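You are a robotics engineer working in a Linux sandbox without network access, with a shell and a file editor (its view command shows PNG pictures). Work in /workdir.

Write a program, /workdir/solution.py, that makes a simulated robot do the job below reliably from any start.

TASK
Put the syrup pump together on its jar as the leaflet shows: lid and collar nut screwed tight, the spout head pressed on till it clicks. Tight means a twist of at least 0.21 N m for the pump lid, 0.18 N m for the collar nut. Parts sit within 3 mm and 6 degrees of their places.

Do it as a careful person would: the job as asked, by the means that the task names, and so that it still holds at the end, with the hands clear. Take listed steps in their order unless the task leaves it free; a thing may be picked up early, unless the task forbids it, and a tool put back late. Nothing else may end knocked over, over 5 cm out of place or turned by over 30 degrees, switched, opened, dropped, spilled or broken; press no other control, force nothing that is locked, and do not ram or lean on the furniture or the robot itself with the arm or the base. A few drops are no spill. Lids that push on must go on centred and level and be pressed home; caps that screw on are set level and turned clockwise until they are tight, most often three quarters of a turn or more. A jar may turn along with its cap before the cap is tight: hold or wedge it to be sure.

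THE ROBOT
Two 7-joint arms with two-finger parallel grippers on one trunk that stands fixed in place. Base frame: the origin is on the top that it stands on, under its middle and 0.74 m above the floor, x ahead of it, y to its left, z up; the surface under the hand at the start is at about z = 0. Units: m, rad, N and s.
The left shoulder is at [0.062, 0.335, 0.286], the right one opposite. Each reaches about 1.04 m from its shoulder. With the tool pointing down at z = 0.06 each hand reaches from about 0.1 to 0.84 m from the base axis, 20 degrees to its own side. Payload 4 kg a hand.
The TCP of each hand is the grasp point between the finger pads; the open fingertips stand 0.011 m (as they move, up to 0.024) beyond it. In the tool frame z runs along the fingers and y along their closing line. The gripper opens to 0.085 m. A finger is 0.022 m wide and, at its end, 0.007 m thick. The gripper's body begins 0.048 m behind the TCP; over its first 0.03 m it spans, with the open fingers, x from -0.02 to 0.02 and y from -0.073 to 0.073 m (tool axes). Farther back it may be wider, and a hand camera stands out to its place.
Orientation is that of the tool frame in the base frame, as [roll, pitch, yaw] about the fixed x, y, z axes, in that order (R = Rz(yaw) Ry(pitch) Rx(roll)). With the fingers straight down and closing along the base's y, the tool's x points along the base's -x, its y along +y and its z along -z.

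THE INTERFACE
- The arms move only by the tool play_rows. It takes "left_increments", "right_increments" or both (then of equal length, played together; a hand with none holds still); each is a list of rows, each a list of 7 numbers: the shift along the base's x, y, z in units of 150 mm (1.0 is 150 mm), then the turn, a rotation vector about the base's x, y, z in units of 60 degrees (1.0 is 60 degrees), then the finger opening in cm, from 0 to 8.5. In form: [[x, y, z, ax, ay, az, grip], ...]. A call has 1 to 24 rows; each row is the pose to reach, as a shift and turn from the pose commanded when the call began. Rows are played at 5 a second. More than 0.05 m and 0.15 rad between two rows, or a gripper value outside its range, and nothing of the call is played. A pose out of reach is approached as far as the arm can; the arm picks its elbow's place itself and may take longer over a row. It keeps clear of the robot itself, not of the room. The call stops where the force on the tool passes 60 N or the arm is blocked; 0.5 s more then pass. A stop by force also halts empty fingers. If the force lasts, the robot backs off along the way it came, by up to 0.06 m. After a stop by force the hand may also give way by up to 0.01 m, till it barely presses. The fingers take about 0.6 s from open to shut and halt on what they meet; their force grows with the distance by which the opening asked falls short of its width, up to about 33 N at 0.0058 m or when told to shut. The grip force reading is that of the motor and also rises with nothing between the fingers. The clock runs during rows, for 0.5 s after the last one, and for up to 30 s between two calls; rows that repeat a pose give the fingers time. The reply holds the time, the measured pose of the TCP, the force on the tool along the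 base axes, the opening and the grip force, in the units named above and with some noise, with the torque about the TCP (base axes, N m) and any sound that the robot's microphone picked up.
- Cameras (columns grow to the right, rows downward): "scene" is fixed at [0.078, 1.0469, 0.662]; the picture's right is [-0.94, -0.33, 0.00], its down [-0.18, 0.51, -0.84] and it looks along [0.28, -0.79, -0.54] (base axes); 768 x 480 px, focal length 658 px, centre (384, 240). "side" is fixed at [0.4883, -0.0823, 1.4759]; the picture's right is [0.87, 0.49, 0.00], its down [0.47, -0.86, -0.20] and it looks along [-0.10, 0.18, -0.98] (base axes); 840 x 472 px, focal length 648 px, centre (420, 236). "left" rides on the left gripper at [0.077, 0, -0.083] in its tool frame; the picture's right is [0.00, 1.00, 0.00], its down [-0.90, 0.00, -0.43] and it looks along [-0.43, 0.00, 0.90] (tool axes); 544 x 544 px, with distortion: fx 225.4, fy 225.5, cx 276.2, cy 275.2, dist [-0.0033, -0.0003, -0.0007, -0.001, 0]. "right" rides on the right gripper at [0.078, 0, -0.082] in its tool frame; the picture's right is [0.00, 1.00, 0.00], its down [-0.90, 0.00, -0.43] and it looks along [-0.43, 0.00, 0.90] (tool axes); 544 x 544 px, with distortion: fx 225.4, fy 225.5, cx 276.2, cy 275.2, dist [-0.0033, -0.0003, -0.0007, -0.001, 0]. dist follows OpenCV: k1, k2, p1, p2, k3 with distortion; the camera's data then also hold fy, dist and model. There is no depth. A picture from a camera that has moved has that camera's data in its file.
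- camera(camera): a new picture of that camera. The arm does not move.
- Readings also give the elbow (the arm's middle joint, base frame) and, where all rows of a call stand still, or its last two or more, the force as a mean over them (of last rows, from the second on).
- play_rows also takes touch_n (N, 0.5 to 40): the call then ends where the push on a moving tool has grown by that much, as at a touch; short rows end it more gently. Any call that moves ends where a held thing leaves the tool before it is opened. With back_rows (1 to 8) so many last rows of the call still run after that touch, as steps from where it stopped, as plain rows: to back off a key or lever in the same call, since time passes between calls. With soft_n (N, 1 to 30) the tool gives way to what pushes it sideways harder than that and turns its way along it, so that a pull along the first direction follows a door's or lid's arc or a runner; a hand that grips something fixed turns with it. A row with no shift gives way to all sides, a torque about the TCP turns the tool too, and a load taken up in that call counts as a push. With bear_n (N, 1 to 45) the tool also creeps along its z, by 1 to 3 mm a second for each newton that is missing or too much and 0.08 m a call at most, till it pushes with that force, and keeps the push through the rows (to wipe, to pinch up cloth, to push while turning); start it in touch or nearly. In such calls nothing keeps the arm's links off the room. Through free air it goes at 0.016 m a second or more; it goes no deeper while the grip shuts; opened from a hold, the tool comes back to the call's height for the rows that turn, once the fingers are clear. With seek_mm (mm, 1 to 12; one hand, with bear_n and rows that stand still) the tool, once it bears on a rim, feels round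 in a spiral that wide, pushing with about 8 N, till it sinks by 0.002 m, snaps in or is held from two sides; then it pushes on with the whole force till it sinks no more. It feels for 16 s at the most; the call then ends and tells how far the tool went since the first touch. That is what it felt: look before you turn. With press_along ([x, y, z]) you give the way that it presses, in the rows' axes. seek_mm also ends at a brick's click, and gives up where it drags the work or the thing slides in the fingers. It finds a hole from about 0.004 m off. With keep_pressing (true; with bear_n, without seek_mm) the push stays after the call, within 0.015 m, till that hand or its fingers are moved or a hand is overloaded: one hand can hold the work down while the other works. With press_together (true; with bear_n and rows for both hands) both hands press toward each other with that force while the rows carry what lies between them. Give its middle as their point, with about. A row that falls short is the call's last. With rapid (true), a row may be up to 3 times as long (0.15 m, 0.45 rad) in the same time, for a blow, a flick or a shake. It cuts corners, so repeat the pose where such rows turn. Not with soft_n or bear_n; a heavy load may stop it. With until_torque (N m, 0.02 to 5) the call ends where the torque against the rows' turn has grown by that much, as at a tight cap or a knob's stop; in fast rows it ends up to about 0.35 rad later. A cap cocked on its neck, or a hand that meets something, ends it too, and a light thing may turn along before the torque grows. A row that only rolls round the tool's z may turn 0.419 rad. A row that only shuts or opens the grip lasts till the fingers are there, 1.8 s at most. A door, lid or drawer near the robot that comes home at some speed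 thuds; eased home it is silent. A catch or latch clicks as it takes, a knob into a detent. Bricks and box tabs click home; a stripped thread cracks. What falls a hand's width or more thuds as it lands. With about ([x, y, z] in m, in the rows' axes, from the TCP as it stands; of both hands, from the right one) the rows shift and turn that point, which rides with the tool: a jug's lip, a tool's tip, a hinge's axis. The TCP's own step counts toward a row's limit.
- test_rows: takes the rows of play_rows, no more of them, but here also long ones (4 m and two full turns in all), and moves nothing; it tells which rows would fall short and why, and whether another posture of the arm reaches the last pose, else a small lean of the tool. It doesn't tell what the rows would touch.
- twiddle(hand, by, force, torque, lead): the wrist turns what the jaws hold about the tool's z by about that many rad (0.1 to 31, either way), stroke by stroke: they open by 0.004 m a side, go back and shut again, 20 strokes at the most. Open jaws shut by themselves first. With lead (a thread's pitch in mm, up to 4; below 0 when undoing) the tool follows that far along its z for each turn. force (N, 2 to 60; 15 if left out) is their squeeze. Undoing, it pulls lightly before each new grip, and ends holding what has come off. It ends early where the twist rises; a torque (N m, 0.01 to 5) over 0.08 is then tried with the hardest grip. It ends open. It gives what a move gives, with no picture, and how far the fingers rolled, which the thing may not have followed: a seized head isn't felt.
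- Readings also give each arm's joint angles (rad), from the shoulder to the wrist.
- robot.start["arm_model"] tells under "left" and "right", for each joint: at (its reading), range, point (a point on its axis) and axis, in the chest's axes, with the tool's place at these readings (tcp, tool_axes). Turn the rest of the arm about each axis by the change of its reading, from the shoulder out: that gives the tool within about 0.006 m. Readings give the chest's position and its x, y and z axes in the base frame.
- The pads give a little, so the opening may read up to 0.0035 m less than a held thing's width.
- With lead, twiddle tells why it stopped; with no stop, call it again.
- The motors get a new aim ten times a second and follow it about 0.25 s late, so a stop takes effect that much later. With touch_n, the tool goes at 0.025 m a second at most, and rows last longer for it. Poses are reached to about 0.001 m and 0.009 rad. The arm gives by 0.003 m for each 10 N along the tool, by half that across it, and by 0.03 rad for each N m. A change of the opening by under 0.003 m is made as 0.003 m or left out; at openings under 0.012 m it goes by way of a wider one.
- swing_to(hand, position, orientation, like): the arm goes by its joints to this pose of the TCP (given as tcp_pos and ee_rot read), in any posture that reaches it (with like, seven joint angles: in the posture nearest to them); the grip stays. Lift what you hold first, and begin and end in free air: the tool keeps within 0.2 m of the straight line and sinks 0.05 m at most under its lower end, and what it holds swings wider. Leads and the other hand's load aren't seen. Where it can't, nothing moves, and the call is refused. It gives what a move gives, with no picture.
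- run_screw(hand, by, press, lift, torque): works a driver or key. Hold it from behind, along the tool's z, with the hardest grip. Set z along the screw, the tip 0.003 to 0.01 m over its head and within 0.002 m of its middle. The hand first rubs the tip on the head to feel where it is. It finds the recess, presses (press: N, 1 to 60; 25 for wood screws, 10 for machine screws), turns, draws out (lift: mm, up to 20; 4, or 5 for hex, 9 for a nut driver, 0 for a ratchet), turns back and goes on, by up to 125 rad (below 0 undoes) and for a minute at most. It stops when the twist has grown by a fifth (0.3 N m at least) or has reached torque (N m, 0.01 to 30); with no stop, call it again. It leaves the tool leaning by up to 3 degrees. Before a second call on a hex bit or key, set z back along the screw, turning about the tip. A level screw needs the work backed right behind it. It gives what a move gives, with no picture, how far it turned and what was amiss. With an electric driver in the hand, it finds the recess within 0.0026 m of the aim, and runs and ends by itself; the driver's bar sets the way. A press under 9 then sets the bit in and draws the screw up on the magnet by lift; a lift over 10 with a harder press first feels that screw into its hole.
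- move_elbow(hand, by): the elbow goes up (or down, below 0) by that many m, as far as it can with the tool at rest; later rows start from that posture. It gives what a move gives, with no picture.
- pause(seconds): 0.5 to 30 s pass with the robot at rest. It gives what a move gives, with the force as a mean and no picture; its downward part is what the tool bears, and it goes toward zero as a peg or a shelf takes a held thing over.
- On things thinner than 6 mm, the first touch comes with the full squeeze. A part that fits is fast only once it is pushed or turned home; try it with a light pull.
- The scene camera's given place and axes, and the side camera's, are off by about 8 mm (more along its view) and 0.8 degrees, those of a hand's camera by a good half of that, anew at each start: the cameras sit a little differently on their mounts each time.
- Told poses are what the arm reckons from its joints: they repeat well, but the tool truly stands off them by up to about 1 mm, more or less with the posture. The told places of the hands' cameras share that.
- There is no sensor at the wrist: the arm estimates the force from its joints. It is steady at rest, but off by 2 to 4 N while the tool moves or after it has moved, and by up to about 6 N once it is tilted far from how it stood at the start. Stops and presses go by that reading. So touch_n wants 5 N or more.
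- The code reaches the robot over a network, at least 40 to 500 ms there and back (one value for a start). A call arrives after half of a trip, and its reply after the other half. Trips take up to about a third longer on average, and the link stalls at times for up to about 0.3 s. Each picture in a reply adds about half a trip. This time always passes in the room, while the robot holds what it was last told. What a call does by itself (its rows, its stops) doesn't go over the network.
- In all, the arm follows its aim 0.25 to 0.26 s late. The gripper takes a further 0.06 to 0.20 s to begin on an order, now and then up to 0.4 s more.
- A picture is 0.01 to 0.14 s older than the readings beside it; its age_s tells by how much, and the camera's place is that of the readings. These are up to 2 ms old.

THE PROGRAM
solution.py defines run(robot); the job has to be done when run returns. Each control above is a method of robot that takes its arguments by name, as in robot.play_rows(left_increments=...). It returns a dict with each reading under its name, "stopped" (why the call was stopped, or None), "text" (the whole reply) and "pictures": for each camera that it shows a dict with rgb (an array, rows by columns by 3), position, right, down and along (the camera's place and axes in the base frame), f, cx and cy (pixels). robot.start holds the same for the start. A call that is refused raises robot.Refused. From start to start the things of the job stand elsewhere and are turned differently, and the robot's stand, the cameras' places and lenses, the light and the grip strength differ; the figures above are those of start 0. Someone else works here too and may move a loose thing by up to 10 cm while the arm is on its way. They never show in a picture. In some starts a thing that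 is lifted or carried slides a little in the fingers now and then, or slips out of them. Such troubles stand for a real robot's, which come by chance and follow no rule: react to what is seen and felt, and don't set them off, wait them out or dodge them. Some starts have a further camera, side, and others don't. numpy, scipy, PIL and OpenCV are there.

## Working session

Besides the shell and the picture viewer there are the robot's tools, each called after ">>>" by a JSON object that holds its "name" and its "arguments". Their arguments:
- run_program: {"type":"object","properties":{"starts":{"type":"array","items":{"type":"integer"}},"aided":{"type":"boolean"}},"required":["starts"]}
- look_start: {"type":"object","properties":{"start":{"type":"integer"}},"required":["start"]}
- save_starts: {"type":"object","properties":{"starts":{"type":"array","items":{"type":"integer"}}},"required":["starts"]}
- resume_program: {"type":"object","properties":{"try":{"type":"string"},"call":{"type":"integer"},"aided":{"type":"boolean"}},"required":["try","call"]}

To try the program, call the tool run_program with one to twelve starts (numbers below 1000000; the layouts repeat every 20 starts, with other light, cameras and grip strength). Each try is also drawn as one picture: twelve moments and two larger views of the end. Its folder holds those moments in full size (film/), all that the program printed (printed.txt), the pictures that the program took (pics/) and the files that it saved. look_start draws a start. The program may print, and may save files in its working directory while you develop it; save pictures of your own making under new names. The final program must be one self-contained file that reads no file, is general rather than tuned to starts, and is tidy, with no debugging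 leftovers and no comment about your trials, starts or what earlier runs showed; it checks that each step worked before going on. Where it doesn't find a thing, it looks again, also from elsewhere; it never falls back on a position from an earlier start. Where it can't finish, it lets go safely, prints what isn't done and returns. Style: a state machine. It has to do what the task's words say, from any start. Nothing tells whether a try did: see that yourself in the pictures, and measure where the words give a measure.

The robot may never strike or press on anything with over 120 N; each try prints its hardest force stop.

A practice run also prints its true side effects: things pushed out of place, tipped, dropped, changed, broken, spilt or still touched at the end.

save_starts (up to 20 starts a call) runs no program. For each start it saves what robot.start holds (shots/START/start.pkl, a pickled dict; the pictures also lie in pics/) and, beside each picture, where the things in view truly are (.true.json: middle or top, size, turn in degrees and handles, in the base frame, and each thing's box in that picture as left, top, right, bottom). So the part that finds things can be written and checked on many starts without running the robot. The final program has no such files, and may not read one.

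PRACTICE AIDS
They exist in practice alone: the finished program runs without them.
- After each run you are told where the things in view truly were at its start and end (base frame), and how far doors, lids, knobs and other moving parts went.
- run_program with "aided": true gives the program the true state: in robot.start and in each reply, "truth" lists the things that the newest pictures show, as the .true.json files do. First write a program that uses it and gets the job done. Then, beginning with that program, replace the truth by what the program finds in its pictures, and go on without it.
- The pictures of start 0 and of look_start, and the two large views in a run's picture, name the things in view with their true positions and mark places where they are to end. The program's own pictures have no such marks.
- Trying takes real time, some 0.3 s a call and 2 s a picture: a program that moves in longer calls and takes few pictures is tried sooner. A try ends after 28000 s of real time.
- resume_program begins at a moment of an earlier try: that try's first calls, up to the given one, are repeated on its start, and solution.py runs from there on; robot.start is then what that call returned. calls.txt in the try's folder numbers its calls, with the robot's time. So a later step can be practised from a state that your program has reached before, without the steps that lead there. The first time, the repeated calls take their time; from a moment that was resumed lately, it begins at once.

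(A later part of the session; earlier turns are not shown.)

```bash
cd /workdir; cat src/70_holds.py; sed -n 1,230p src/80_job.py
```

```text
# ----------------------------------------------------------------------------
# Choosing how to take a part and where to put it. A hold is a pose of the tool in the part's frame;
# its spin is the turn about the part's axis that makes no difference to a round part.
# ----------------------------------------------------------------------------

PLAY, AWKWARD = 0.010, 6.0
BACK_OFF = shift(z=-0.05)
SPINS = np.arange(24) * np.pi / 12
LEVEL_SPINS = np.add.outer((0, np.pi), 0.15 * np.arange(-3, 4)).ravel()
TILTS = np.arange(-11, 13) * np.pi / 12
# Where on the pads the part's axis is pinched: how far in from the tips, how far aside, and what that costs.
PAD_SPOTS = [(0.011, 0, 0), (0.008, 0, 0.1), (0.005, 0, 0.3), (0.008, 0.005, 0.4), (0.008, -0.005, 0.4),
             (0.0045, 0.0055, 0.9), (0.0045, -0.0055, 0.9)]

Hold = namedtuple("Hold", "cost pose width spin")
Plan = namedtuple("Plan", "cost part arm hold target final")


def slant_of(tools):
    """How far the fingers point from straight down, and more where the camera hangs under them."""
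    return np.arccos(np.clip(-tools[..., 2, 2], -1, 1)) + 0.4 * np.maximum(0, -tools[..., 2, 0])


def key_of(array):
    return tuple(array.round(4).ravel())


class Chooser:
    """Weighs holds, arms and places against each other."""

    def __init__(self, planner):
        self.planner, self.world, self.arms = planner, planner.world, planner.rig.arms
        self.shunned, self.staged = [], set()

    def holds(self, part, grips, tilts=TILTS):
        """The holds by which the hand can take the part as it lies, the cheapest first."""
        pose, clearance, holds = self.world.poses[part], self.planner.hand_clearance, []
        for rank, grip in enumerate(grips):
            width, upward = grip.width, (pose @ grip.frame)[2, :3]
            spins = SPINS if abs(upward[2]) > 0.9 else np.arctan2(upward[1], upward[0]) + LEVEL_SPINS
            spun = np.array([grip.frame @ turn(z=spin) @ shift(y=grip.aside) for spin in spins])
            tilted = np.array([POINT_DOWN @ turn(y=tilt) for tilt in tilts])
            on_pads = np.array([shift(aside, 0, depth - tip_depth(width)) for depth, aside, _ in PAD_SPOTS])
            poses = (spun[:, None, None] @ tilted[:, None] @ on_pads).reshape(-1, 4, 4)
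            spin, _, spot = np.unravel_index(np.arange(len(poses)), (len(spins), len(tilts), len(PAD_SPOTS)))
            tools = pose @ poses
            good = np.flatnonzero(tools[:, 2, 2] < -0.1)
            for opening, back in [(width + 0.003, 0), *[(width + PLAY, back) for back in (0, 0.012, 0.028, 0.05)]]:
                good = good[clearance(tools[good] @ shift(z=-back), opening, skip=[part] * (opening < 0.006)) > 0.0007]
            good = good[clearance(shift(z=0.02) @ tools[good], width, skip=[part]) > 0.0007]
            room = clearance(tools[good], width + PLAY, skip=[part, *self.world.stacked], top=False)
            costs = (0.4 * rank + np.array(PAD_SPOTS)[spot[good], 2] + 80 * np.maximum(0, 0.012 - room)
                     + slant_of(tools[good]) ** 2 + 4 * np.abs(tools[good, 2, 1]) * (len(spins) < len(SPINS)))
            holds += [Hold(cost, poses[i], width, 0.0 if part is SPOUT else spins[spin[i]]) for cost, i in zip(costs, good)]
        return sorted(holds, key=score_of)

    def room_to_let_go(self, part, places, hold):
        """For each pose of the part the clearance of the hand that sets it there and opens."""
        tools = places @ hold.pose
        return np.min([self.planner.hand_clearance(tools @ shift(z=-back), hold.width + wider, skip=[part])
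                       for back, wider in ((0, 0), (0, PLAY), (0.03, PLAY))], axis=0)

    def takers(self, part, holds):
        """The best few (cost, arm, hold) for each arm, no two of them turned alike."""
        distinct = list({key_of(hold.pose[:3, :3]): hold for hold in reversed(holds)}.values())
        if not distinct:
            return
        tools = self.world.poses[part] @ np.array([hold.pose for hold in distinct])
        for arm in self.arms:
            costs = (self.planner.ease(arm, tools @ BACK_OFF, tools) + [hold.cost for hold in distinct]
                     + 1.5 * length(tools[:, :3, 3] - arm.base))
            failures = np.zeros(len(tools))
            for tool in [tool for other, tool in self.shunned if other is arm]:
                offset, rotation = gap(np.tile(tool, (len(tools), 1, 1)), tools)
                failures += (length(offset) < 0.04) * (0.25 + 0.75 * np.exp(-length(rotation) ** 2 / 0.3))
            costs += np.where(failures < 1.4, 4 * failures, np.inf)
            yield from ((costs[i], arm, distinct[i]) for i in np.argsort(costs)[:12] if np.isfinite(costs[i]))

    def best_target(self, part, arm, hold, start, targets, rise):
        """The cost and pose of the best of the targets for a part in that hold, or None."""
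        tools = targets @ hold.pose
        good = np.flatnonzero(tools[:, 2, 2] < 0.2)
        room = self.room_to_let_go(part, targets[good], hold)
        good = good[room > 0.0007]
        if not len(good):
            return None
        tools = tools[good]
        crowd = self.planner.hand_clearance(tools, hold.width + PLAY, skip=[part, JAR, *self.world.stacked], top=False)
        costs = (self.planner.ease(arm, shift(z=rise) @ tools, tools @ BACK_OFF, tools) + slant_of(tools) ** 2 + 40 * np.maximum(0, 0.04 - crowd)
                 + 0.1 * length(gap(np.tile(start, (len(tools), 1, 1)), tools)[1]) + length(tools[:, :3, 3] - arm.base))
        return (costs.min(), targets[good[np.argmin(costs)]]) if np.isfinite(costs.min()) else None

    def transfer(self, part, holds, targets_for, rise, final):
        """The best plan to take the part by one of the holds to one of the targets for that hold, or None."""
        usable, verdicts = [], {}
        for hold in holds:
            kind = key_of(turn(z=-hold.spin) @ hold.pose)
            if kind not in verdicts:
                targets = targets_for(hold)[::5]
                targets = targets[(targets @ hold.pose)[:, 2, 2] < 0.2]
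                verdicts[kind] = len(targets) and self.room_to_let_go(part, targets, hold).max() > 0.0007
            if verdicts[kind]:
                usable.append(hold)
        plans = []
        for cost, arm, hold in self.takers(part, usable):
            best = self.best_target(part, arm, hold, self.world.poses[part] @ hold.pose, targets_for(hold), rise)
            if best:
                plans.append(Plan(cost + best[0], part, arm, hold, best[1], final))
        return min(plans, key=score_of, default=None)

    def seats(self, part):
        """The poses in which the part may be let go on the pump."""
        place = self.world.poses[JAR] @ shift(z=part.release)
        return np.array([place @ turn(z=spin) for spin in ([0.0] if part is SPOUT else SPINS)])

    def free_spots(self, part):
        """A few roomy spots on the top that both arms reach well."""
        spots = top_grid([(0.22, -0.28), (min(0.6, self.world.top[1, 0] - 0.15), 0.3)], 0.02).reshape(-1, 3)
        room = np.min([self.world.distance(spots + UP * height, [part], top=False) for height in (0.005, 0.04)], axis=0)
        merit = np.where(room > part.reach + 0.012, room - 0.1 * length(spots - (0.4, 0, 0)), -np.inf)
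        for _ in range(3):
            if np.isfinite(merit.max()):
                yield spots[np.argmax(merit)]
                merit[length(spots - spots[np.argmax(merit)]) < 0.1] = -np.inf

    def resting_places(self, part):
        """For each way to set the part down, the best first, a function that gives the poses for it in a given hold.

        Where the hand cannot set it flat, it is let go with a lean, and drops the rest of the way.
        """
        spots = np.reshape([pose_of(spot) @ turn(z=yaw) for spot in self.free_spots(part) for yaw in SPINS[::2]], (-1, 4, 4))
        for rest in [rest for rest in part.rests if rest[2, 2] > -0.7]:
            sides = [rest] if rest[2, 2] > 0.99 else [rest, rest @ turn(z=np.pi)]
            for lean in part.topple * np.array([0, 0.5, 0.75, 1]):
                attitudes = [turn(*lean * axis) @ side for side in sides for axis in heading(SPINS[::3 if lean else 24])]
                places = np.concatenate([spots @ part.resting(attitude, np.zeros(3)) for attitude in attitudes])
                yield lambda hold, places=places: places @ turn(z=-hold.spin)

    def staging(self, part):
        """A plan to set the part down in the open, from where it is easier to take; or None."""
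        holds = self.holds(part, part.grips + part.odd_grips)
        return next(filter(None, (self.transfer(part, holds, places, 0.05, False) for places in self.resting_places(part))), None)

    def to_build(self, part):
        """A plan that builds the part in; else one that moves it, or a neighbour in its way, into the open."""
        seats, steepest = self.seats(part), {SPOUT: 0.3, LID: 0.55, NUT: 0.55, RING: 0.55}.get(part, 1.7)
        plan = self.transfer(part, self.holds(part, part.grips, TILTS[np.abs(TILTS) < steepest]), lambda hold: seats,
                             self.world.pump().height + 0.03 - part.release, True)
        if plan and plan.cost > AWKWARD and part not in self.staged:
            staging = self.staging(part)
            plan = staging if staging and staging.cost < plan.cost - 2.5 else plan
        centre = transform(self.world.poses[part], part.centre)
        gaps = {other: length(transform(pose, other.cloud) - centre).min() for other, pose in self.world.poses.items()
                if other in STEPS and other not in (part, *self.world.stacked)}
        for other in [part, *sorted((other for other in gaps if gaps[other] < 0.09), key=gaps.get)]:
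            plan = plan or self.staging(other)
        if plan and not plan.final:
            self.staged.add(plan.part)
        return plan

    def to_drive(self, part):
        """A plan to take a part that sits on the pump from straight above, to screw or press it home; or None."""
        seat = self.world.poses[JAR] @ shift(z=part.seat)
        holds = [hold for hold in self.holds(part, [grip for grip in part.grips if grip.width == part.grips[0].width], [0.0])
                 if length(hold.pose[:2, 3]) < 0.001 and self.room_to_let_go(part, seat[None], hold)[0] > 0.0015]
        plans = [Plan(cost, part, arm, hold, None, True) for cost, arm, hold in self.takers(part, holds)]
        return min(plans, key=score_of, default=None)

    def to_set_down(self, plan, inside):
        """The plan changed to set the held part down in the open, or None."""
        hold = plan.hold._replace(pose=inverse(inside))
        for places in self.resting_places(plan.part):
            best = self.best_target(plan.part, plan.arm, hold, plan.arm.aim, places(hold), 0.05)
            if best:
                return plan._replace(target=best[1], final=False)
        return None


# ----------------------------------------------------------------------------
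# The job: each state is a method that does one step, checks it and returns the next state
# ----------------------------------------------------------------------------

SURVEY_STATIONS = [(0.36, 0.22), (0.33, 0.20), (0.38, 0.24), (0.30, 0.20)]
SURVEY_HEIGHT = 0.36
MAX_SETBACKS, MAX_PLANS, MAX_SEARCHES, MAX_FAILED_CHECKS = 8, 20, 4, 5
LIGHT_TWIST, FIRM_TWIST = dict(bear_n=10, until_torque=0.42), dict(bear_n=16, until_torque=0.62)
BALL_CONTRAST = 0.53


class Job:
    """plan is the move in hand, and inside the pose of the held part in the tool's frame."""

    def __init__(self, robot):
        self.rig = Rig(robot)
        self.world = World(self.rig.arms)
        self.planner = Planner(self.rig, self.world)
        self.chooser = Chooser(self.planner)
        self.eyes = Eyes(self.rig, self.world)
        self.done, self.driven, self.counts, self.turned = [], set(), Counter(), Counter()
        self.plan, self.inside, self.label_read = None, None, False

    def run(self):
        state = self.survey
        while state:
            try:
                state = state()
            except Setback as setback:
                print(f"{state.__name__}: {setback}")
                state = self.recover if self.count("setbacks") <= MAX_SETBACKS else self.finish

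    @property
    def part(self):
        """The part whose turn it is."""
        return STEPS[min(len(self.done), len(STEPS) - 1)]

    def count(self, what):
        """Count one more of something for the present step, and give the sum."""
        self.counts[what, self.part] += 1
        return self.counts[what, self.part]

    # ---- Looking round

    def survey(self):
        """Look at the whole top with both hands, each turned four ways."""
        views, first = [], self.world.top is None
        for arm in reversed(self.rig.arms):
            side, shots = np.sign(arm.base[1]), []
            unwind = -np.sign(arm.joints[6] * arm.axes[6, 2])
            arm.order = FULL_OPENING
            for quarter, (x, y) in enumerate(SURVEY_STATIONS):
                station = shift(x, side * y, SURVEY_HEIGHT) @ turn(z=unwind * quarter * np.pi / 2) @ POINT_DOWN
                try:
                    self.planner.try_in_turn([(arm, station)], tidy=not first)
                except NoWay:
                    continue
                shots.append(self.eyes.shoot(arm))
            views += self.eyes.develop(arm, shots or [self.eyes.shoot(arm)])
        self.eyes.update(views)
        self.label_read = False
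        if first and any(thing not in self.world.poses for thing in THINGS):
            return self.search
        loose = self.part in self.world.poses and self.part not in self.world.stacked
        return self.check if loose and self.on_axis(self.world.poses[self.part]) else self.choose

    def search(self):
        """Look for what is missing from closer by: where something like it showed, and then all over the top."""
        round_ = self.count("searches")
        if round_ > MAX_SEARCHES:
            return self.finish
        inset = np.array([(0.14 + 0.06 * round_, 0.06 + 0.06 * round_), (-0.1, -0.05)])
        grid, yaws = top_grid(self.world.top + inset, 0.27).reshape(-1, 3), SPINS[::3]
        for spots, heights in ((self.eyes.hunches, (0.12, 0.2, 0.28)), (grid, (0.31, 0.37))):
            views = []
            for spot in spots:
                poses = np.array([pose_of(spot + UP * height) @ turn(z=yaw) @ POINT_DOWN for height in heights for yaw in yaws])
                costs = np.add.outer(15 * np.array(heights), np.cos(yaws - 2.4 * (round_ + len(views)))).ravel()
                with suppress(NoWay):
                    views.append(self.eyes.look(self.planner.visit(self.rig.arms, poses, costs)))
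            if views:
                self.eyes.update(views, keep=True)
            if all(thing in self.world.poses for thing in THINGS):
                break
        return self.choose

    def read_label(self):
        """The spout is to point a quarter turn from the jar's label, so look at the jar from all round."""
        jar, views = self.world.poses[JAR], []
        for arm in self.rig.arms:
            arm.order = FULL_OPENING
        for bearing in np.array([0, 4, 2, 6, 1, 5, 3, 7]) * np.pi / 4:
            choices = [(bearing + aside, distance, height) for aside in (0, 0.3, -0.3)
                       for distance, height in ((0.17, 0.245), (0.12, 0.25), (0.23, 0.28))]
            poses = np.array([pose_of(jar[:3, 3] + heading(angle) * distance + UP * height) @ turn(z=angle + np.pi) @ POINT_DOWN
                              for angle, distance, height in choices])
            try:
                arm = self.planner.visit(self.rig.arms, poses, [abs(angle - bearing) + 5 * height for angle, _, height in choices])
            except NoWay:
                continue
            views.append(self.eyes.look(arm))
            self.confirm(JAR, views[-1:])
            facing = label_bearing(views, self.world.poses[JAR])
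            if facing is not None:
                self.world.put(JAR, pose_of(self.world.poses[JAR][:3, 3]) @ turn(z=facing + np.pi / 2))
                break
        else:
            print("the jar's label could not be seen, so the spout may point another way than in the leaflet")
        self.label_read = True
        return self.choose

    def confirm(self, thing, views):
        """Refit a thing that should be in view, and give how far that moved it."""
        before = self.world.poses[thing]
        pose = self.eyes.refind(thing, views)[1]
        if not self.eyes.is_there(thing, pose, views):
            self.eyes.misses.append((thing, before))
            raise Setback(f"the {thing.name} is not where it was")
        self.world.put(thing, pose)
        return length(transform(pose, thing.corners) - transform(before, thing.corners)).max()

    # ---- Taking a part

    def choose(self):
        """Decide what to take next, with which hand and by which hold."""
        part = self.part
        if len(self.done) == len(STEPS) or self.count("plans") > MAX_PLANS:
            return self.finish
        if JAR not in self.world.poses or part not in self.world.poses:
            return self.search
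        if part is SPOUT and not self.label_read:
            return self.read_label
        if part in self.world.stacked and (part in self.driven or part not in DRIVEN):
            return self.check
        plan = self.chooser.to_drive(part) if part in self.world.stacked else self.chooser.to_build(part)
        if plan is None:
            self.eyes.misses.append((part, self.world.poses[part]))
            raise Setback(f"no hand can take the {part.name} as it lies")
        self.plan = plan
        return self.approach

    @property
    def grasp(self):
        """The tool pose of the planned hold."""
        return self.world.poses[self.plan.part] @ self.plan.hold.pose

    def approach(self):
        """Bring the hand over the part, and go on only if two looks agree on where it is."""
        _, part, arm, hold, target, _ = self.plan
        thing, grasp = JAR if part in self.world.stacked else part, self.grasp
        later = [] if target is None else [shift(z=rise) @ target @ hold.pose for rise in (0, 0.12)]
        arm.order = hold.width + PLAY
        hovers = [grasp @ shift(x, y, -0.07) for x, y in ((-0.035, 0), (-0.02, 0.03), (-0.02, -0.03), (0, 0))]
        hovers = [hover for hover in hovers
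                  if self.planner.hand_clearance(between(grasp @ BACK_OFF, hover, 3), arm.order).min() > 0.012]
        hovers = [*[hovers[i] for i in np.argsort(-self.eyes.sights(arm, hovers, thing))[:2]], grasp @ BACK_OFF]
        try:
            self.planner.park(self.rig.other(arm), [grasp, *later])
            self.planner.try_in_turn([(arm, hover) for hover in hovers], then=[grasp @ BACK_OFF, grasp])
        except NoWay:
            self.chooser.shunned.append((arm, grasp))
            return self.choose
        views = [self.eyes.look(arm)]
        if thing is part and self.eyes.lies_otherwise(part, views) or self.confirm(thing, views) > 0.005:
            return self.choose
        self.rig.insist(self.rig.glide(arm, self.grasp @ BACK_OFF, self.grasp @ shift(z=-0.035)))
        views.append(self.eyes.look(arm))
        if self.confirm(thing, views) > 0.0025 or self.planner.hand_clearance(self.grasp[None], arm.order)[0] < -0.001:
            return self.choose
        return self.grip

    def grip(self):
        """Feel the way in, shut the fingers and check the width."""
        _, part, arm, hold, target, _ = self.plan
        self.rig.insist(self.rig.glide(arm, self.grasp @ shift(z=-0.03)))
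        self.rig.glide(arm, self.grasp, step=0.005, touch_n=10)
        arrived = length(gap(arm.pose, self.grasp)[0]) < 0.003
        if arrived:
            self.rig.set_fingers(arm, 0)
        if not (arrived and self.holding(0.0023)):
            self.chooser.shunned.append((arm, self.grasp))
            self.eyes.misses.append((part, self.world.poses[part]))
            self.let_go()
            raise Setback(f"the fingers did not get hold of the {part.name}")
        if target is None:
            return self.press if part is SPOUT else self.screw
        self.world.take(part)
        self.take_up(inverse(hold.pose))
        return self.lift

    def holding(self, excess=0.004):
        return -0.005 < self.plan.arm.opening - self.plan.hold.width < excess

    def take_up(self, inside):
        """Note where the held part sits in the tool's frame."""
        points = transform(inside, self.plan.part.cloud[::2])
        self.inside, self.plan.arm.load = inside, np.column_stack([points, np.full(len(points), 0.003)])

    def look_at_load(self):
        """Take a view, and see that the part is still in the fingers and how it sits there."""
        view = self.eyes.look(self.plan.arm)
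        if not self.holding():
            raise Setback(f"the {self.plan.part.name} slipped out of the fingers")
        if self.plan.part not in IN_BORE:
            self.take_up(fit_held(self.plan.part, view, self.inside))
        view.block(view.free, [transform(view.tool @ self.inside, hull) for hull in self.plan.part.hulls])
        return view

    def lift(self):
        """Lift the part clear of where it lay."""
        arm = self.plan.arm
        rise = max(0.02, self.over_pump() - self.foot_height()) if self.on_axis(arm.pose @ self.inside) else 0.02
        self.rig.insist(self.rig.glide(arm, shift(z=rise) @ arm.aim))
        return self.align if self.plan.final else self.set_down

    def on_axis(self, pose, within=0.015):
        return JAR in self.world.poses and length((pose - self.world.poses[JAR])[:2, 3]) < within

    def over_pump(self):
        return self.world.pump().height + 0.019

    def set_down(self):
        """Put the part down in the open."""
        _, part, arm, _, target, _ = self.plan
        down = target @ inverse(self.inside)
        self.planner.park(self.rig.other(arm), [down])
        self.planner.travel(arm, shift(z=0.03) @ down, then=[down, down @ BACK_OFF])
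        self.look_at_load()
```

```bash
cd /workdir; sed -n 230,470p src/80_job.py
```

```text
        self.look_at_load()
        self.rig.insist(self.rig.glide(arm, shift(z=0.02) @ target @ inverse(self.inside)))
        self.lower(shift(z=-0.003) @ target @ inverse(self.inside))
        self.world.put(part, target)
        self.let_go()
        if part.stays(target):
            return self.choose
        away = between(arm.aim, arm.aim @ shift(z=-0.09), 9)
        blocked = self.planner.hand_clearance(away, arm.order, skip=[part]) < 0.005
        self.rig.play(arm, away[:max(1, np.argmax(np.r_[blocked, True]))])
        return self.survey

    # ---- Building it in

    def tool_for(self, height):
        """The tool pose that holds the part upright on the pump's axis, with its foot at that height."""
        jar, part = self.world.poses[JAR], self.plan.part
        spin = 0.0 if part is SPOUT else yaw_of(self.plan.target @ self.plan.hold.pose @ self.inside) - yaw_of(jar)
        return jar @ shift(z=height) @ turn(z=spin) @ inverse(self.inside)

    def align(self):
        """Measure the pump and the held part with the same camera, and bring the part over its place."""
        _, part, arm, _, _, _ = self.plan
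        if self.count("plans") > MAX_PLANS:
            return self.finish
        over, low = self.tool_for(self.over_pump()), self.tool_for(part.release)
        self.planner.park(self.rig.other(arm), [over, low])
        beside = [moved(over, heading(angle) * distance + UP * 0.015) for angle in SPINS[::3] for distance in (0.05, 0.11, 0.18)]
        stands = np.array([over, *[pose for pose in beside
                                   if self.planner.hand_clearance(between(over, pose, 4), arm.opening, arm.load).min() > 0.006]])
        costs = (length((stands - arm.aim)[:, :2, 3]) + 2 * length((stands - over)[:, :2, 3])
                 + 0.005 * np.maximum(0, 150 - self.eyes.sights(arm, stands, JAR, [(part, self.inside)])))
        self.planner.try_in_turn([(arm, pose) for pose in [*stands[np.argsort(costs)[:3]], over]], then=[over, low, low @ BACK_OFF])
        views = [self.look_at_load()]
        if self.confirm(JAR, views) > 0.008:
            return self.align
        if not self.on_axis(arm.pose @ self.inside, 0.04):
            self.rig.insist(self.rig.glide(arm, self.tool_for(self.over_pump())))
            views.append(self.look_at_load())
            if self.confirm(JAR, views) > 0.005:
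                return self.align
        self.rig.insist(self.rig.glide(arm, self.tool_for(self.over_pump() - 0.011)))
        return self.insert

    def lower(self, goal):
        """Feel the way down to the goal, as far as the fingers stay clear."""
        arm = self.plan.arm
        path = between(arm.aim, goal, 80)
        blocked = self.planner.hand_clearance(path, arm.opening + 0.004) < 0.0005
        self.rig.glide(arm, path[max(0, np.argmax(np.r_[blocked, True]) - 1)], step=0.004, touch_n=8)
        if not self.holding():
            raise Setback(f"the {self.plan.part.name} slipped out of the fingers")

    def foot_height(self):
        return (self.plan.arm.pose @ self.inside)[2, 3]

    def insert(self):
        """Lower the part into its place; if it stands too high, feel round for the way in, or measure again."""
        _, part, arm, _, _, _ = self.plan
        highest = part.release + 0.001
        self.lower(self.tool_for(part.landing - 0.003))
        if self.foot_height() > highest:
            self.lower(self.tool_for(part.landing - 0.003))
        if self.foot_height() > highest:
            reply = self.rig.stay(arm, 3, bear_n=8, seek_mm=4, press_along=[0, 0, -1])
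            highest += 0.003 * ("two sides" in (reply["stopped"] or ""))
            self.lower(shift(z=part.landing - 0.003 - self.foot_height()) @ arm.aim)
        if self.foot_height() <= highest:
            self.world.stack(part, shift(z=part.landing))
            self.inside, arm.load = None, NO_LOAD
            return self.press if part is SPOUT else self.release
        print(f"insert: the {part.name} stands {1000 * (self.foot_height() - part.landing):.0f} mm high")
        self.rig.insist(self.rig.glide(arm, shift(z=self.over_pump() - self.foot_height()) @ arm.aim))
        if self.count("jams") % 2 == 0:
            raise Setback(f"the {part.name} does not go into its place")
        return self.align

    def press(self):
        """Turn the spout head true if it is not, and press it on, harder and harder, till it clicks."""
        arm, jar, askew = self.plan.arm, self.world.poses[JAR], yaw_of(self.world.stacked[SPOUT])
        if abs(askew) > DEGREE:
            self.rig.glide(arm, jar @ turn(z=-askew) @ inverse(jar) @ arm.aim, until_torque=0.42)
        for force in (15, 25, 35, 45, 45):
            if "snap" in self.rig.stay(arm, 6, bear_n=force, press_along=[0, 0, -1])["text"]:
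                break
        self.driven.add(SPOUT)
        return self.release

    def release(self):
        self.let_go()
        return self.check

    def let_go(self):
        """Open the fingers and draw the hand back along them."""
        arm = self.plan.arm
        self.rig.glide(arm, arm.pose)
        self.rig.set_fingers(arm, self.plan.hold.width + PLAY)
        self.inside, arm.load = None, NO_LOAD
        self.rig.glide(arm, arm.aim @ BACK_OFF)

    def screw(self):
        """Turn the part clockwise, stroke by stroke, till it stops and a firmer twist from a fresh grip stops too."""
        _, part, arm, _, _, _ = self.plan
        stops, free, limit = 0, part.thread - 0.7, max(part.thread, self.turned[part]) + np.pi
        while stops < 2:
            if self.turned[part] > limit or self.count("strokes") > 80:
                raise Setback(f"the {part.name} does not get tight")
            if self.free_roll(1) + self.free_roll(-1) < 0.5:
                self.chooser.shunned.append((arm, arm.pose))
                raise Setback(f"the {arm.name} arm has no room to turn the {part.name}")
            careful = stops or self.turned[part] > free - 0.1
            angle = min(self.free_roll(1), 0.5 if careful else free - self.turned[part])
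            stopped = angle > 0.05 and self.twist(angle, 0.022 if careful else ROW_TURN, FIRM_TWIST if stops else LIGHT_TWIST)
            stops = stops + 1 if stopped else 0
            if stops == 1 or stops == 0 and self.free_roll(1) < 0.3:
                self.regrip(min(self.free_roll(-1), max(0.7, part.thread + 0.7 - self.turned[part] - self.free_roll(1))))
        self.driven.add(part)
        return self.release

    def free_roll(self, sense):
        """How far the hand can roll about its own axis, clockwise (1) or back (-1)."""
        arm, planner = self.plan.arm, self.planner
        path = np.array([arm.aim @ turn(z=sense * ROW_TURN * row) for row in range(1, ROWS_PER_CALL + 1)])
        joints = planner.follow(arm, arm.joints[None], path[None])[0][0]
        good = ((arm.slack(joints) > min(0.2, arm.slack(arm.joints) - 0.02))
                & (planner.arm_clearance(arm, joints) > min(0.03, planner.arm_clearance(arm, arm.joints[None])[0] - 0.003))
                & (planner.hand_clearance(path, self.plan.hold.width + PLAY, skip=[JAR, *self.world.stacked]) > 0.008))
        return ROW_TURN * np.argmin(np.r_[good, False])

    def twist(self, angle, step, effort):
        """One stroke, pressing down so that the jar stays; tells whether the torque stopped it.

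        The hand circles the pump's axis as it turns, which tells where that is.
        """
        arm, jar = self.plan.arm, self.world.poses[JAR]
        start, rows = arm.pose, int(np.ceil(angle / step - 1e-6))
        _, reply = self.rig.play(arm, [arm.aim @ turn(z=angle * row / rows) for row in range(1, rows + 1)], **effort)
        self.world.put(JAR, moved(jar, ((start + arm.pose) / 2 - jar)[:3, 3] * (1, 1, 0)))
        self.turned[self.plan.part] += wrap(yaw_of(start) - yaw_of(arm.pose) - 2) + 2
        return "torque" in (reply["stopped"] or "")

    def regrip(self, back):
        """Open, roll back round the pump's axis and grip again."""
        _, part, arm, hold, _, _ = self.plan
        self.rig.glide(arm, arm.pose)
        self.rig.set_fingers(arm, hold.width + PLAY)
        foot = np.interp(self.turned[part], (0, part.thread), (part.landing, part.seat))
        start = self.world.poses[JAR] @ shift(z=foot) @ hold.pose
        start = start @ turn(z=wrap(yaw_of(start) - yaw_of(arm.aim)))
        self.rig.insist(self.rig.glide(arm, start, start @ turn(z=-back / 2), start @ turn(z=-back)))
        self.rig.set_fingers(arm, 0)
        if not self.holding():
            raise Setback(f"the fingers did not shut on the {part.name}")

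    def check(self):
        """See that the part sits where it should; if it does not, it is to be driven home or put in anew."""
        part, views = self.part, []
        height = part.seat if part in self.driven else part.landing
        self.world.stack(part, shift(z=height))
        if part in IN_BORE:
            return self.check_bore
        for attempt in range(3):
            at_hand = attempt == 0 and self.plan and self.on_axis(self.plan.arm.pose, 0.09)
            views.append(self.eyes.look(self.plan.arm) if at_hand else self.look_at_pump(2.1 * attempt))
            self.confirm(JAR, views)
            score, place = self.eyes.find_on_pump(part, height, views)
            offset, rotation = gap(shift(z=np.clip(place[2, 3], height - 0.002, height)), place)
            if score > LIKELY and length(offset) < 0.003 and length(rotation[:3 if part is SPOUT else 2]) < 4 * DEGREE:
                if part in self.driven or part not in DRIVEN:
                    self.done.append(part)
                return self.choose
        print(f"check: the {part.name} is not in its place")
        if self.count("failed checks") > MAX_FAILED_CHECKS:
            return self.finish
        if score > LIKELY and (part in self.driven or self.turned[part]):
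            self.driven.discard(part)
            self.world.stack(part, shift(z=place[2, 3]) @ turn(z=yaw_of(place)))
            return self.choose
        self.driven.discard(part)
        self.world.take(part)
        if score < LIKELY:
            return self.survey
        self.world.put(part, self.world.poses[JAR] @ place)
        return self.choose

    def check_bore(self):
        """Look straight down the barrel to see that the ball, or the spring round it, lies on its floor."""
        part = self.part
        for attempt in range(2):
            view = self.look_at_pump(np.pi * attempt, down_the_bore=True)
            self.confirm(JAR, [view])
            if (bore_contrast(view, self.world.poses[JAR]) > BALL_CONTRAST) == (part is BALL):
                self.done.append(part)
                return self.choose
        print(f"check: the {part.name} is not in the barrel")
        self.world.take(part)
        return self.survey

    def look_at_pump(self, bearing, down_the_bore=False):
        """A view from above the pump, with the hand over it or else the camera, and turned to a bearing if one is given."""
        arms = [self.plan.arm] if self.plan else self.rig.arms
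        top = self.world.poses[JAR] @ shift(z=self.world.pump().height + 0.05)
        aside = shift(*-self.eyes.mounts[arms[0]][:2, 3], 0.02) if down_the_bore else np.eye(4)
        poses = np.array([top @ turn(z=spin) @ POINT_DOWN @ aside for spin in SPINS[::2]])
        return self.eyes.look(self.planner.visit(arms, poses, np.cos(SPINS[::2] - bearing) * (bearing > 0)))

    # ---- When things go wrong

    def recover(self):
        """Set down what is still held, draw the hand back and take a fresh look."""
        held = self.inside is not None and self.holding()
        if held and self.count("set-downs") < 4:
            plan = self.chooser.to_set_down(self.plan, self.inside)
            if plan:
                self.plan = plan
                self.set_down()
        fell_in = self.inside is not None and self.plan.part in IN_BORE and self.on_axis(self.plan.arm.pose, 0.04)
        self.empty_hand()
        return self.check if fell_in else self.survey

    def empty_hand(self):
        """Let go, but of a carried part only once it is as low as it will go."""
        if self.inside is not None and self.holding():
            self.lower(shift(z=-0.5) @ self.plan.arm.aim)
        if self.plan and self.plan.arm.order == 0:
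            self.let_go()

    def finish(self):
        """Take the hands clear and say what, if anything, is not done."""
        for step in (self.empty_hand, *[partial(self.planner.park, arm) for arm in self.rig.arms]):
            try:
                step()
            except Setback as setback:
                print(f"finish: {setback}")
        missing = [part.name for part in STEPS if part not in self.done]
        print("not done: " + ", ".join(missing) if missing else "the pump is put together")
        return None


def run(robot):
    Job(robot).run()
```

```bash
cd /workdir; cat src/50_vision.py src/60_finding.py
```

```text
# ----------------------------------------------------------------------------
# Vision: pictures of the hand cameras, and fitting the shapes' edges to them
# ----------------------------------------------------------------------------

SAMPLE_PIXELS = 2.5

# Each colour as ranges of blue against red, of green and of lightness, all counted from the wood of the top.
COLOURS = {"grey": [(0.1, 0.8), (-0.23, 0.14), (-9, 9)], "white": [(0.1, 0.8), (-0.23, 0.14), (-0.35, 9)],
           "black": [(-0.2, 0.8), (-0.23, 0.14), (-9, -0.3)], "blue": [(0.65, 9), (-0.4, 0.1), (-9, 9)],
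           "green": [(0.2, 1.2), (0.17, 9), (-9, 9)], "yellow": [(-9, -0.1), (0.08, 9), (-9, 9)],
           "red": [(-9, -0.1), (-9, -0.17), (-9, 9)], "wood": [(-0.35, 0.28), (-0.2, 0.2), (-9, 9)]}

# Straight edges on one side of the open gripper, in the tool frame (mm); they show where the camera sits.
GRIPPER_EDGES = np.array([
    [(-11.15, 42.83, 4.72), (-11.11, 42.78, -24.91)], [(6.44, 41.85, 8.24), (-4.94, 42.76, 10.28)],
    [(10.73, 47.81, 7.09), (10.69, 42.67, 6.99)], [(7.03, 56.0, -8.29), (7.12, 56.0, -21.68)],
    [(16.9, 29.47, -50.05), (16.95, 20.81, -60.17)], [(17.2, 37.85, -58.52), (17.28, 28.26, -69.77)],
    [(9.99, 14.89, -49.3), (10.13, 8.21, -49.37)], [(9.98, 6.66, -49.63), (10.05, 0.97, -51.19)],
    [(12.64, 73.04, -44.02), (12.74, 71.23, -57.38)], [(-12.07, 61.77, -44.81), (-12.01, 59.25, -63.78)],
    [(6.89, 66.18, -33.71), (6.99, 61.11, -31.96)]])


def gripper_hulls(opening):
    """Convex bodies, in the tool frame, that cover the gripper as its own camera sees it."""
    half, tip = 500 * opening, 1000 * tip_depth(opening)
    pad = [(11, y, z) for y in (half, half + 7) for z in (tip - 3, tip - 38)] + [(7, half, tip), (7, half + 7, tip)]
    finger = [(7, y, z) for y in (half + 3, half + 14) for z in (tip - 6, tip - 50)]
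    links = [(17, half + 1, tip - 43), (17, half + 9, tip - 39), (13, half + 27, tip - 45), (13, half + 32, tip - 50),
             (13, 72, -90), (17, 6.5, -77), (-17, 6.5, -77)]
    palm = [(10, 0, -49), (10, 17, -49), (18, 22, -60), (30, 30, -85), (30, 0, -85)]
    return [np.vstack([body, np.multiply(body, (-1, 1, 1))]) * (1, side, 1) / 1000
            for body in (pad, finger, links, palm) for side in (1, -1)]


def camera_pose(picture):
    axes = np.column_stack([picture[axis] for axis in ("right", "down", "along")])
    return pose_of(picture["position"], Rotation.from_matrix(axes).as_matrix())


class View:
    """A picture with its camera's pose and lens, and a mask of where the robot is not in the way."""

    def __init__(self, picture, pose):
        self.pose, self.eye = pose, pose[:3, 3]
        self.focal = np.array([picture["f"], picture.get("fy", picture["f"])])
        self.centre = np.array([picture["cx"], picture["cy"]])
        self.distortion = picture.get("dist", [0] * 5)
        self.tones = cv2.GaussianBlur(np.asarray(picture["rgb"], np.float32), (0, 0), 0.6)
        self.free = np.pad(np.ones(np.subtract(self.tones.shape[:2], 6), np.uint8), 3)
        self.wood, self.maps = np.zeros(3), {}

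    def shades(self):
        """For each pixel how blue against red, how green and how light it is."""
        return np.log(self.tones + 8) @ np.array([(-1, -0.5, 1 / 3), (0, 1, 1 / 3), (1, -0.5, 1 / 3)], np.float32)

    def tint(self, colour):
        """For each pixel how far it has that colour, from 0 to 1."""
        if colour not in self.maps:
            low, high = np.transpose(COLOURS[colour])
            shades = self.shades() - self.wood
            self.maps[colour] = np.clip(np.minimum(shades - low, high - shades) / (0.18, 0.1, 0.35), 0, 1).prod(axis=2).astype(np.float32)
        return self.maps[colour]

    def grain(self, blur):
        """For each pixel the way that edges run there, as a vector of twice their angle; it is short where they are faint."""
        if blur not in self.maps:
            across, down = (cv2.Scharr(self.tones, cv2.CV_32F, *order, scale=1 / 32) for order in ((1, 0), (0, 1)))
            tensor = np.stack([across ** 2 - down ** 2, 2 * across * down, across ** 2 + down ** 2], axis=2).sum(axis=3)
            tensor = cv2.GaussianBlur(tensor, (0, 0), blur)
            self.maps[blur] = (tensor[..., :2] / (tensor[..., 2:] + 80 / blur)).astype(np.float16)
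        return self.maps[blur]

    def block(self, mask, hulls):
        """Clear the mask where the convex bodies show."""
        for hull in hulls:
            if np.any((hull - self.eye) @ self.pose[:3, 2] > 0.01):
                corners = cv2.convexHull(np.clip(self.project(hull), -2e4, 2e4).round().astype(np.int32))
                cv2.fillConvexPoly(mask, corners, 0)
                cv2.polylines(mask, [corners], True, 0, 2)
        return mask

    def project(self, points):
        local = (points - self.eye) @ self.pose[:3, :3]
        x, y = np.moveaxis(local[..., :2] / np.maximum(local[..., 2:], 0.003), -1, 0)
        k1, k2, p1, p2, k3 = self.distortion
        r2 = x * x + y * y
        near = r2 < 5
        swell = 1 + near * (r2 * (k1 + r2 * (k2 + r2 * k3)) + 2 * p1 * y + 2 * p2 * x)
        return np.stack([x * swell + near * p2 * r2, y * swell + near * p1 * r2], axis=-1) * self.focal + self.centre

    def edges(self, shapes, pose, screens=()):
        """The shapes' edge points in sight: in the room, in the picture, and their normals in the picture."""
        eye = transform(inverse(pose), self.eye)
        spacing = SAMPLE_PIXELS * length(eye - shapes[0].skin.mean(axis=0)) / self.focal[0]
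        points, tangents = joined([shape.edges(eye, spacing) for shape in shapes])
        for shape in shapes:
            seen = ~shape.hides(points, eye)
            points, tangents = points[seen], tangents[seen]
        points, tangents = transform(pose, points), tangents @ pose[:3, :3].T
        pixels = self.project(points)
        along = unit(self.project(points + 1e-4 * tangents) - pixels)
        seen = self.sees(points, screens)
        return points[seen], pixels[seen], along[seen, ::-1] * (1, -1)

    def sees(self, points, screens=()):
        """Which points are in the picture and hidden neither by the robot nor by the screens: (thing, pose) pairs."""
        seen = (look_up(self.free, self.project(points)) > 0) & ((points - self.eye) @ self.pose[:3, 2] > 0.01)
        rays = unit(points - self.eye)
        for thing, pose in screens:
            near = np.flatnonzero(seen & (length(np.cross(rays, transform(pose, thing.centre) - self.eye)) < thing.reach))
            for shape in thing.shapes if len(near) else ():
                seen[near] &= ~shape.hides(transform(inverse(pose), points[near]), transform(inverse(pose), self.eye))
        return seen

    def nearest_edges(self, pixels, normals, reach):
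        """How far along each normal the picture has its likeliest edge, and how much that edge counts."""
        offsets = np.arange(-2 * reach - 2, 2 * reach + 3) / 2
        across = np.array([-1, 0, 1])[:, None, None] * normals[:, ::-1] * (1, -1)
        spots = ((pixels + across)[:, :, None] + offsets[:, None] * normals[:, None]).astype(np.float32)
        strips = cv2.remap(self.tones, spots.reshape(-1, len(offsets), 2), None, cv2.INTER_CUBIC).reshape(3, len(pixels), -1, 3)
        profile = strips.mean(axis=0)
        slope = length(profile[:, 2:] - profile[:, :-2])
        askew = length(strips[2] - strips[0])[:, 2:-2] / 2
        before, here, after = slope[:, :-2], slope[:, 1:-1], slope[:, 2:]
        worth = (here >= before) * (here > after) * here ** 2 / (here ** 2 + (2 * askew) ** 2 + 10 ** 2)
        best = np.arange(len(pixels)), np.argmax(worth * np.sqrt(here) * np.exp(-(offsets[2:-2] / reach) ** 2), axis=1)
        peak = (after - before)[best] / np.maximum(2 * here - before - after, 1e-6)[best] / 4
        return offsets[2:-2][best[1]] + np.clip(peak, -0.25, 0.25), worth[best]

    def sensitivity(self, points, normals):
        """Pixels that edge points move along their normals for each metre along the base axes."""
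        return np.sum((self.project(points + 1e-5 * np.eye(3)[:, None]) - self.project(points)) * normals, axis=2).T / 1e-5


def look_up(image, pixels):
    columns, rows = np.moveaxis(np.clip(np.rint(pixels), 0, np.subtract(image.shape[1::-1], 1)).astype(int), -1, 0)
    return image[rows, columns]


def freedom(shifts=(), turns=()):
    """The ways in which a fit may change a pose, each as long as it is likely: rows of shift and rotation vector."""
    return np.array([[*item, 0, 0, 0] for item in shifts] + [[0, 0, 0, *item] for item in turns])


def fit(shapes, pose, views, ways, pivot=None, screens=(), reaches=(4, 3, 2, 2)):
    """Move the shapes till their edges lie on the pictures'; gives the pose and the share of edges that match."""
    pivot = transform(pose, shapes[0].skin.mean(axis=0)) if pivot is None else pivot
    amounts, now, match = np.zeros(len(ways)), pose, 0.0
    for reach in reaches:
        pieces = []
        for view in views:
            points, pixels, normals = view.edges(shapes, now, screens)
            if len(points):
                pull = view.sensitivity(points, normals)
                pieces.append((np.hstack([pull, np.cross(points - pivot, pull)]) @ ways.T, *view.nearest_edges(pixels, normals, reach)))
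        if not pieces:
            return pose, 0.0
        slopes, offsets, worth = joined(pieces)
        step = np.zeros(len(ways))
        for tolerance in reach * np.array([0.6, 0.4, 0.3, 0.25, 0.25]):
            weights = worth / (1 + ((offsets - slopes @ step) / tolerance) ** 2) ** 2
            step = np.linalg.solve((slopes.T * weights) @ slopes + np.eye(len(ways)), slopes.T @ (weights * offsets) - amounts)
        amounts += step
        offset, rotation = np.split(amounts @ ways, 2)
        now = pose_of(pivot + offset) @ turn(*rotation) @ pose_of(-pivot) @ pose
        match = np.sum(worth * np.exp(-((offsets - slopes @ step) / 0.8) ** 2)) / (len(worth) + 10)
    return now, match


def find_mount(pictures, told):
    """Where the camera truly sits on the tool, from pictures of the open gripper; and how well they match."""
    views = [View(picture, told) for picture in pictures]
    shapes = [Lines(np.vstack([GRIPPER_EDGES, GRIPPER_EDGES * (1, -1, 1)]))]
    ways, pivot = freedom(0.005 * np.eye(3), 0.008 * np.eye(3)), told[:3, 3]
    guesses = [fit(shapes, pose_of(0.007 * np.subtract(offset, 1)), views[:2], ways, pivot, reaches=(20, 14, 9, 5, 3))
               for offset in np.ndindex(3, 3, 3)]
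    pose, match = fit(shapes, max(guesses, key=lambda item: item[1])[0], views, ways, pivot, reaches=(3, 2, 2))
    return inverse(pose) @ told, match


# ----------------------------------------------------------------------------
# Finding things: where their colour shows in all views, which pose explains the edges there
# ----------------------------------------------------------------------------

CELL = 0.003
TOP_SIZE = np.array([1.25, 0.88])
LEVEL = np.eye(3)[:2]
HUNCH, LIKELY, SURE = 0.4, 0.6, 0.88


def top_grid(corners, cell):
    """Points on the top between two corners."""
    x, y = np.meshgrid(*[np.arange(low, high, cell) for low, high in np.transpose(corners)], indexing="ij")
    return np.stack([x, y, np.zeros_like(x)], axis=-1)


def wood_shade(views):
    """The usual shade of the top in these views."""
    spots = top_grid([(0.03, -0.36), (0.63, 0.42)], 0.018).reshape(-1, 3)
    samples = np.vstack([look_up(view.shades(), view.project(spots[view.sees(spots)])) for view in views])
    return np.median(samples[samples[:, 0] < np.percentile(samples[:, 0], 30) + 0.12], axis=0)


def top_corners(views):
    """Two opposite corners of the top: where a rectangle of its size, either way round, covers the most wood."""
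    grid = top_grid([(-0.4, -1.1), (1.4, 1.1)], 0.005)
    spots = grid.reshape(-1, 3)
    seen = np.array([view.sees(spots) / length(spots - view.eye) ** 2 for view in views])
    wood = np.array([look_up(view.tint("wood"), view.project(spots)) for view in views])
    vote = (seen * (wood - 0.4)).sum(axis=0).reshape(grid.shape[:2])
    options = []
    for size in (TOP_SIZE, TOP_SIZE[::-1]):
        cover = ndimage.uniform_filter(vote, np.rint(size / 0.005).astype(int), mode="constant")
        middle = grid[np.unravel_index(np.argmax(cover), cover.shape)][:2]
        options.append((cover.max(), np.array([middle - size / 2, middle + size / 2])))
    return max(options, key=score_of)[1]


def likeness(thing, pose, views, screens=(), step=0.0, count=0):
    """How well edges and colour bear the thing out (about 1 where it is), and its pose, at the best shift on a level grid."""
    offsets = (np.array(list(np.ndindex(2 * count + 1, 2 * count + 1))) - count) * step @ LEVEL
    centre, total, weight = transform(pose, thing.centre), np.zeros(len(offsets)), 200 if thing is LEAFLET else 10
    for view in views:
        points, pixels, normals = view.edges(thing.shapes, pose, screens)
        skin = transform(pose, thing.skin)
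        skin = view.project(skin[view.sees(skin, screens)])
        if len(points) < 6:
            continue
        moves = (view.project(centre + offsets) - view.project(centre))[:, None]
        blur = 2.0 ** np.clip(np.rint(np.log2(0.4 * step * view.focal[0] / length(centre - view.eye) + 0.5)), -0.5, 3)
        twice = np.column_stack([normals[:, 0] ** 2 - normals[:, 1] ** 2, 2 * normals[:, 0] * normals[:, 1]])
        sparse = slice(None, None, 1 + len(points) // 150)
        score = np.sum(look_up(view.grain(blur), pixels[sparse] + moves) * twice[sparse], axis=2).mean(axis=1)
        if len(skin):
            rim = cv2.convexHull(view.project(transform(pose, thing.body)).astype(np.float32))[:, 0]
            rim = np.vstack([rim + share * (np.roll(rim, 1, axis=0) - rim) for share in (0, 0.33, 0.67)])
            halo = rim + 0.1 * (rim - rim.mean(axis=0)) + 2 * unit(rim - rim.mean(axis=0))
            tint = view.tint(thing.colour)
            score = (score + look_up(tint, skin + moves).mean(axis=1) - 0.7 * look_up(tint, halo + moves).mean(axis=1)) / 2
        total += len(points) * score
        weight += len(points)
    return total.max() / weight / thing.clarity, pose_of(offsets[np.argmax(total)]) @ pose


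def likely_spots(thing, views, world):
    """The places, best first, where a patch of the thing's colour and size shows from all sides."""
    grid = top_grid(world.top + [[0.015], [-0.015]], CELL)
    if RACK in world.poses and thing not in (JAR, LEAFLET):
        grid[(np.abs(transform(inverse(world.poses[RACK]), grid))[..., :2] < (0.11, 0.035)).all(axis=2), 2] = 0.008
    covers = [(other, pose) for other, pose in world.others(thing) if other is not RACK]
    if LID in world.stacked and thing is not JAR:
        grid[length(grid[..., :2] - world.poses[LID][:2, 3]) < LID.size, 2] = world.poses[LID][2, 3] + 0.0133
    level = grid + UP * {JAR.name: 0.11, LEAFLET.name: 0.06}.get(thing.name, min(thing.height / 2, 0.014))
    shown, seen = np.zeros(grid.shape[:2]), np.zeros(grid.shape[:2])
    for view in views:
        pixels = view.project(level).astype(np.float32)
        open_ = view.block(view.free.copy(), [transform(pose, hull) for other, pose in covers for hull in other.hulls])
        weight = np.where(grid[..., 2] > 0.05, look_up(view.free, pixels), look_up(open_, pixels)) / length(level - view.eye) ** 2
        shown += weight * cv2.remap(view.tint(thing.colour), pixels, None, cv2.INTER_LINEAR)
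        seen += weight
    share = shown / (seen + 2)
    near, wide = (ndimage.uniform_filter(share, 1 + 2 * int(factor * thing.size / CELL), mode="nearest") for factor in (0.7, 2.2))
    merit = near - 0.8 * wide
    if LEAFLET in world.poses and thing is not LEAFLET:
        merit[(np.abs(transform(inverse(world.poses[LEAFLET]), grid))[..., :2] < (0.21, 0.096)).all(axis=2)] = 0
    while merit.max() > 0.04:
        peak = np.unravel_index(np.argmax(merit), merit.shape)
        labels = ndimage.label((merit > 0.5 * merit[peak]) & (length(grid - grid[peak]) < 5 * thing.size))[0]
        patch = labels == labels[peak]
        yield np.r_[grid[patch].mean(axis=0)[:2], grid[peak][2]]
        merit[ndimage.distance_transform_edt(~patch) * CELL < 0.7 * thing.size] = 0


def nearest(views, point, screens=()):
    """The five views nearest to the point; those that show it come first."""
    return sorted(views, key=lambda view: length(view.eye - point) + (not view.sees(point[None], screens)[0]))[:5]


def settle(thing, pose, views, screens, sway):
    """Fit a thing that may be off by about sway: as it would rest and, unless it stands flat, also free to lean.

    Gives the score, which is about 1 where the thing is, and the pose.
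    """
    levelled, reach, finds = thing.levelled(pose), int(np.clip(sway / 0.004, 3, 10)), []
    floor = thing.lowest(pose) * (thing.lowest(pose) > 0.004)
    for loose in (False, True) if abs(pose[2, 2]) < 0.999 else (False,):
        guess = pose if loose else shift(z=floor - thing.lowest(levelled)) @ levelled
        ways = freedom([*sway * LEVEL, UP * (0.003 if loose else 0.0003)], [*LEVEL * (0.08 if loose else 0.0003), UP * 0.15])
        found, match = fit(thing.shapes, guess, views, ways, None, screens, (reach, reach, 3, 2, 2))
        doubt = loose * (0.04 + 18 * max(0, -thing.lowest(found)))
        finds.append((0.7 * (likeness(thing, found, views, screens)[0] + match) - doubt, found))
    return max(finds, key=score_of)


def examine(thing, spot, views, screens):
    """The scores and poses of the ways in which the thing may lie near a spot, where most of it is in sight."""
    views = nearest(views, spot + UP * min(thing.height / 2, 0.1), screens)
    step, trials = max(0.0015, thing.size / 5), []
    for rest in thing.rests + thing.leans:
        spread = np.sqrt(np.mean(length(transform(rest, thing.cloud - thing.centre)[:, :2]) ** 2))
        count = 1 if thing.round and abs(rest[2, 2]) > 0.999 else int(np.clip(np.pi * spread / step, 8, 40))
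        attitudes = [turn(z=2 * np.pi * i / count) @ rest for i in range(count)]
        sweep = [likeness(thing, thing.resting(attitude, spot), views[:3], (), step, 6) for attitude in attitudes]
        trials += sorted(sweep, key=score_of, reverse=True)[:3]
    best = max(trials, key=score_of)[0]
    finds = [settle(thing, pose, views, screens, 3 * step) for score, pose in trials if score > 0.7 * best]
    return [(score, pose) for score, pose in finds
            if max(view.sees(transform(pose, thing.cloud), screens).mean() for view in views) > 0.45 * (thing in STEPS)]


def windings(thing):
    """The turns about its own axis in which to try a thing; which way the spring's coils begin is not kept."""
    return np.arange(4 if thing is SPRING else 1) * np.pi / 2


def refind(thing, pose, views, screens, span=0.008):
    """The score and pose of a thing that should be within about span of the given pose."""
    views = nearest(views, transform(pose, thing.centre))
    guesses = [pose] + [likeness(thing, pose @ turn(z=angle), views, screens, span / 8, 8)[1] for angle in windings(thing)]
    score, found = max((settle(thing, guess, views, screens, span / 2) for guess in guesses), key=score_of)
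    return score, found @ turn(z=yaw_of(inverse(found) @ pose) if thing is SPRING else 0)


def fit_held(part, view, inside):
    """Where the part sits in the tool's frame: as expected, unless the view shows that it slid or tipped."""
    x, y, z = view.tool[:3, :3].T
    expected, pivot = view.tool @ inside, transform(view.tool, (0, 0, 0.012))

    def attempt(drop, tip, looseness):
        ways = freedom([0.0007 * x, 0.0003 * y, 0.0007 * z, 0.003 * looseness * UP],
                       [0.003 * x, 0.04 * looseness * y, 0.003 * z, 0.03 * expected[:3, 2]])
        guess = pose_of(pivot - UP * drop) @ turn(*tip * y) @ pose_of(-pivot) @ expected
        pose, match = fit(part.shapes, guess, [view], ways, pivot, (), (5, 4, 3, 2, 2))
        rise, tipped = (transform(pose @ inverse(expected), pivot) - pivot)[2], lean_of(inverse(expected) @ pose)
        doubt = 0.07 * (looseness == 1) + max(50 * rise, -5 * rise) + min(0.2, 2.2 * tipped)
        return match + 0.5 * likeness(part, pose, [view])[0] - doubt, pose

    slid = [attempt(drop, tip, 1) for drop in (0, 0.003, 0.006, 0.009, 0.013, 0.017)
            for tip in (0, 0.12, -0.12, 0.3, -0.3, 0.5, -0.5)]
    return inverse(view.tool) @ max([attempt(0, 0, 0.15), *slid], key=score_of)[1]


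def bore_contrast(view, jar):
    """How much lighter the middle of the barrel's floor is than its rim, seen straight down the bore.

    The floor is dark; the ball lights up its middle, and the spring then its rim too.
    """
    offsets = 0.0007 * (np.array(list(np.ndindex(5, 5))) - 2) @ LEVEL
    rings = [transform(jar, offsets[:, None] + circle(*ring, 24)[0]) for ring in ((0.0053, 0.091), (0.0092, 0.088))]
    middle, rim = np.median(look_up(view.shades()[..., 2], view.project(np.array(rings))), axis=2)
    return (middle - rim)[np.argmin(rim)]


def label_bearing(views, jar):
    """The direction that the jar's dark label faces, or None as long as no end of it has been seen well."""
    out, votes = heading(np.arange(360) * DEGREE), np.zeros(360)
    for view in views:
        facing, light = np.sum(unit((view.eye - jar[:3, 3] - out * JAR.size)[:, :2]) * out[:, :2], axis=1), []
        for height in (0.027, 0.040, 0.079, 0.092):
            points = jar[:3, 3] + out * JAR.size + UP * height
            pixels = view.project(points)[None].astype(np.float32)
            seen = view.sees(points, [(LID, jar @ shift(z=LID.seat))]) & (facing > 0.3)
            light.append(np.where(seen, cv2.remap(view.shades()[..., 2], pixels, None, cv2.INTER_LINEAR)[0], np.nan))
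        darker = np.fmax(*np.clip([light[0] - light[1], light[3] - light[2]], 0, 0.7))
        votes += np.nan_to_num(darker / 0.35 - 1) * facing
    cover = ndimage.uniform_filter1d(votes, 103, mode="wrap") * 103
    best = np.argmax(cover)
    distinct = cover[best] - max(cover[best - 8], cover[(best + 8) % 360])
    return best * DEGREE if cover[best] > 8 and distinct > 3 else None
```

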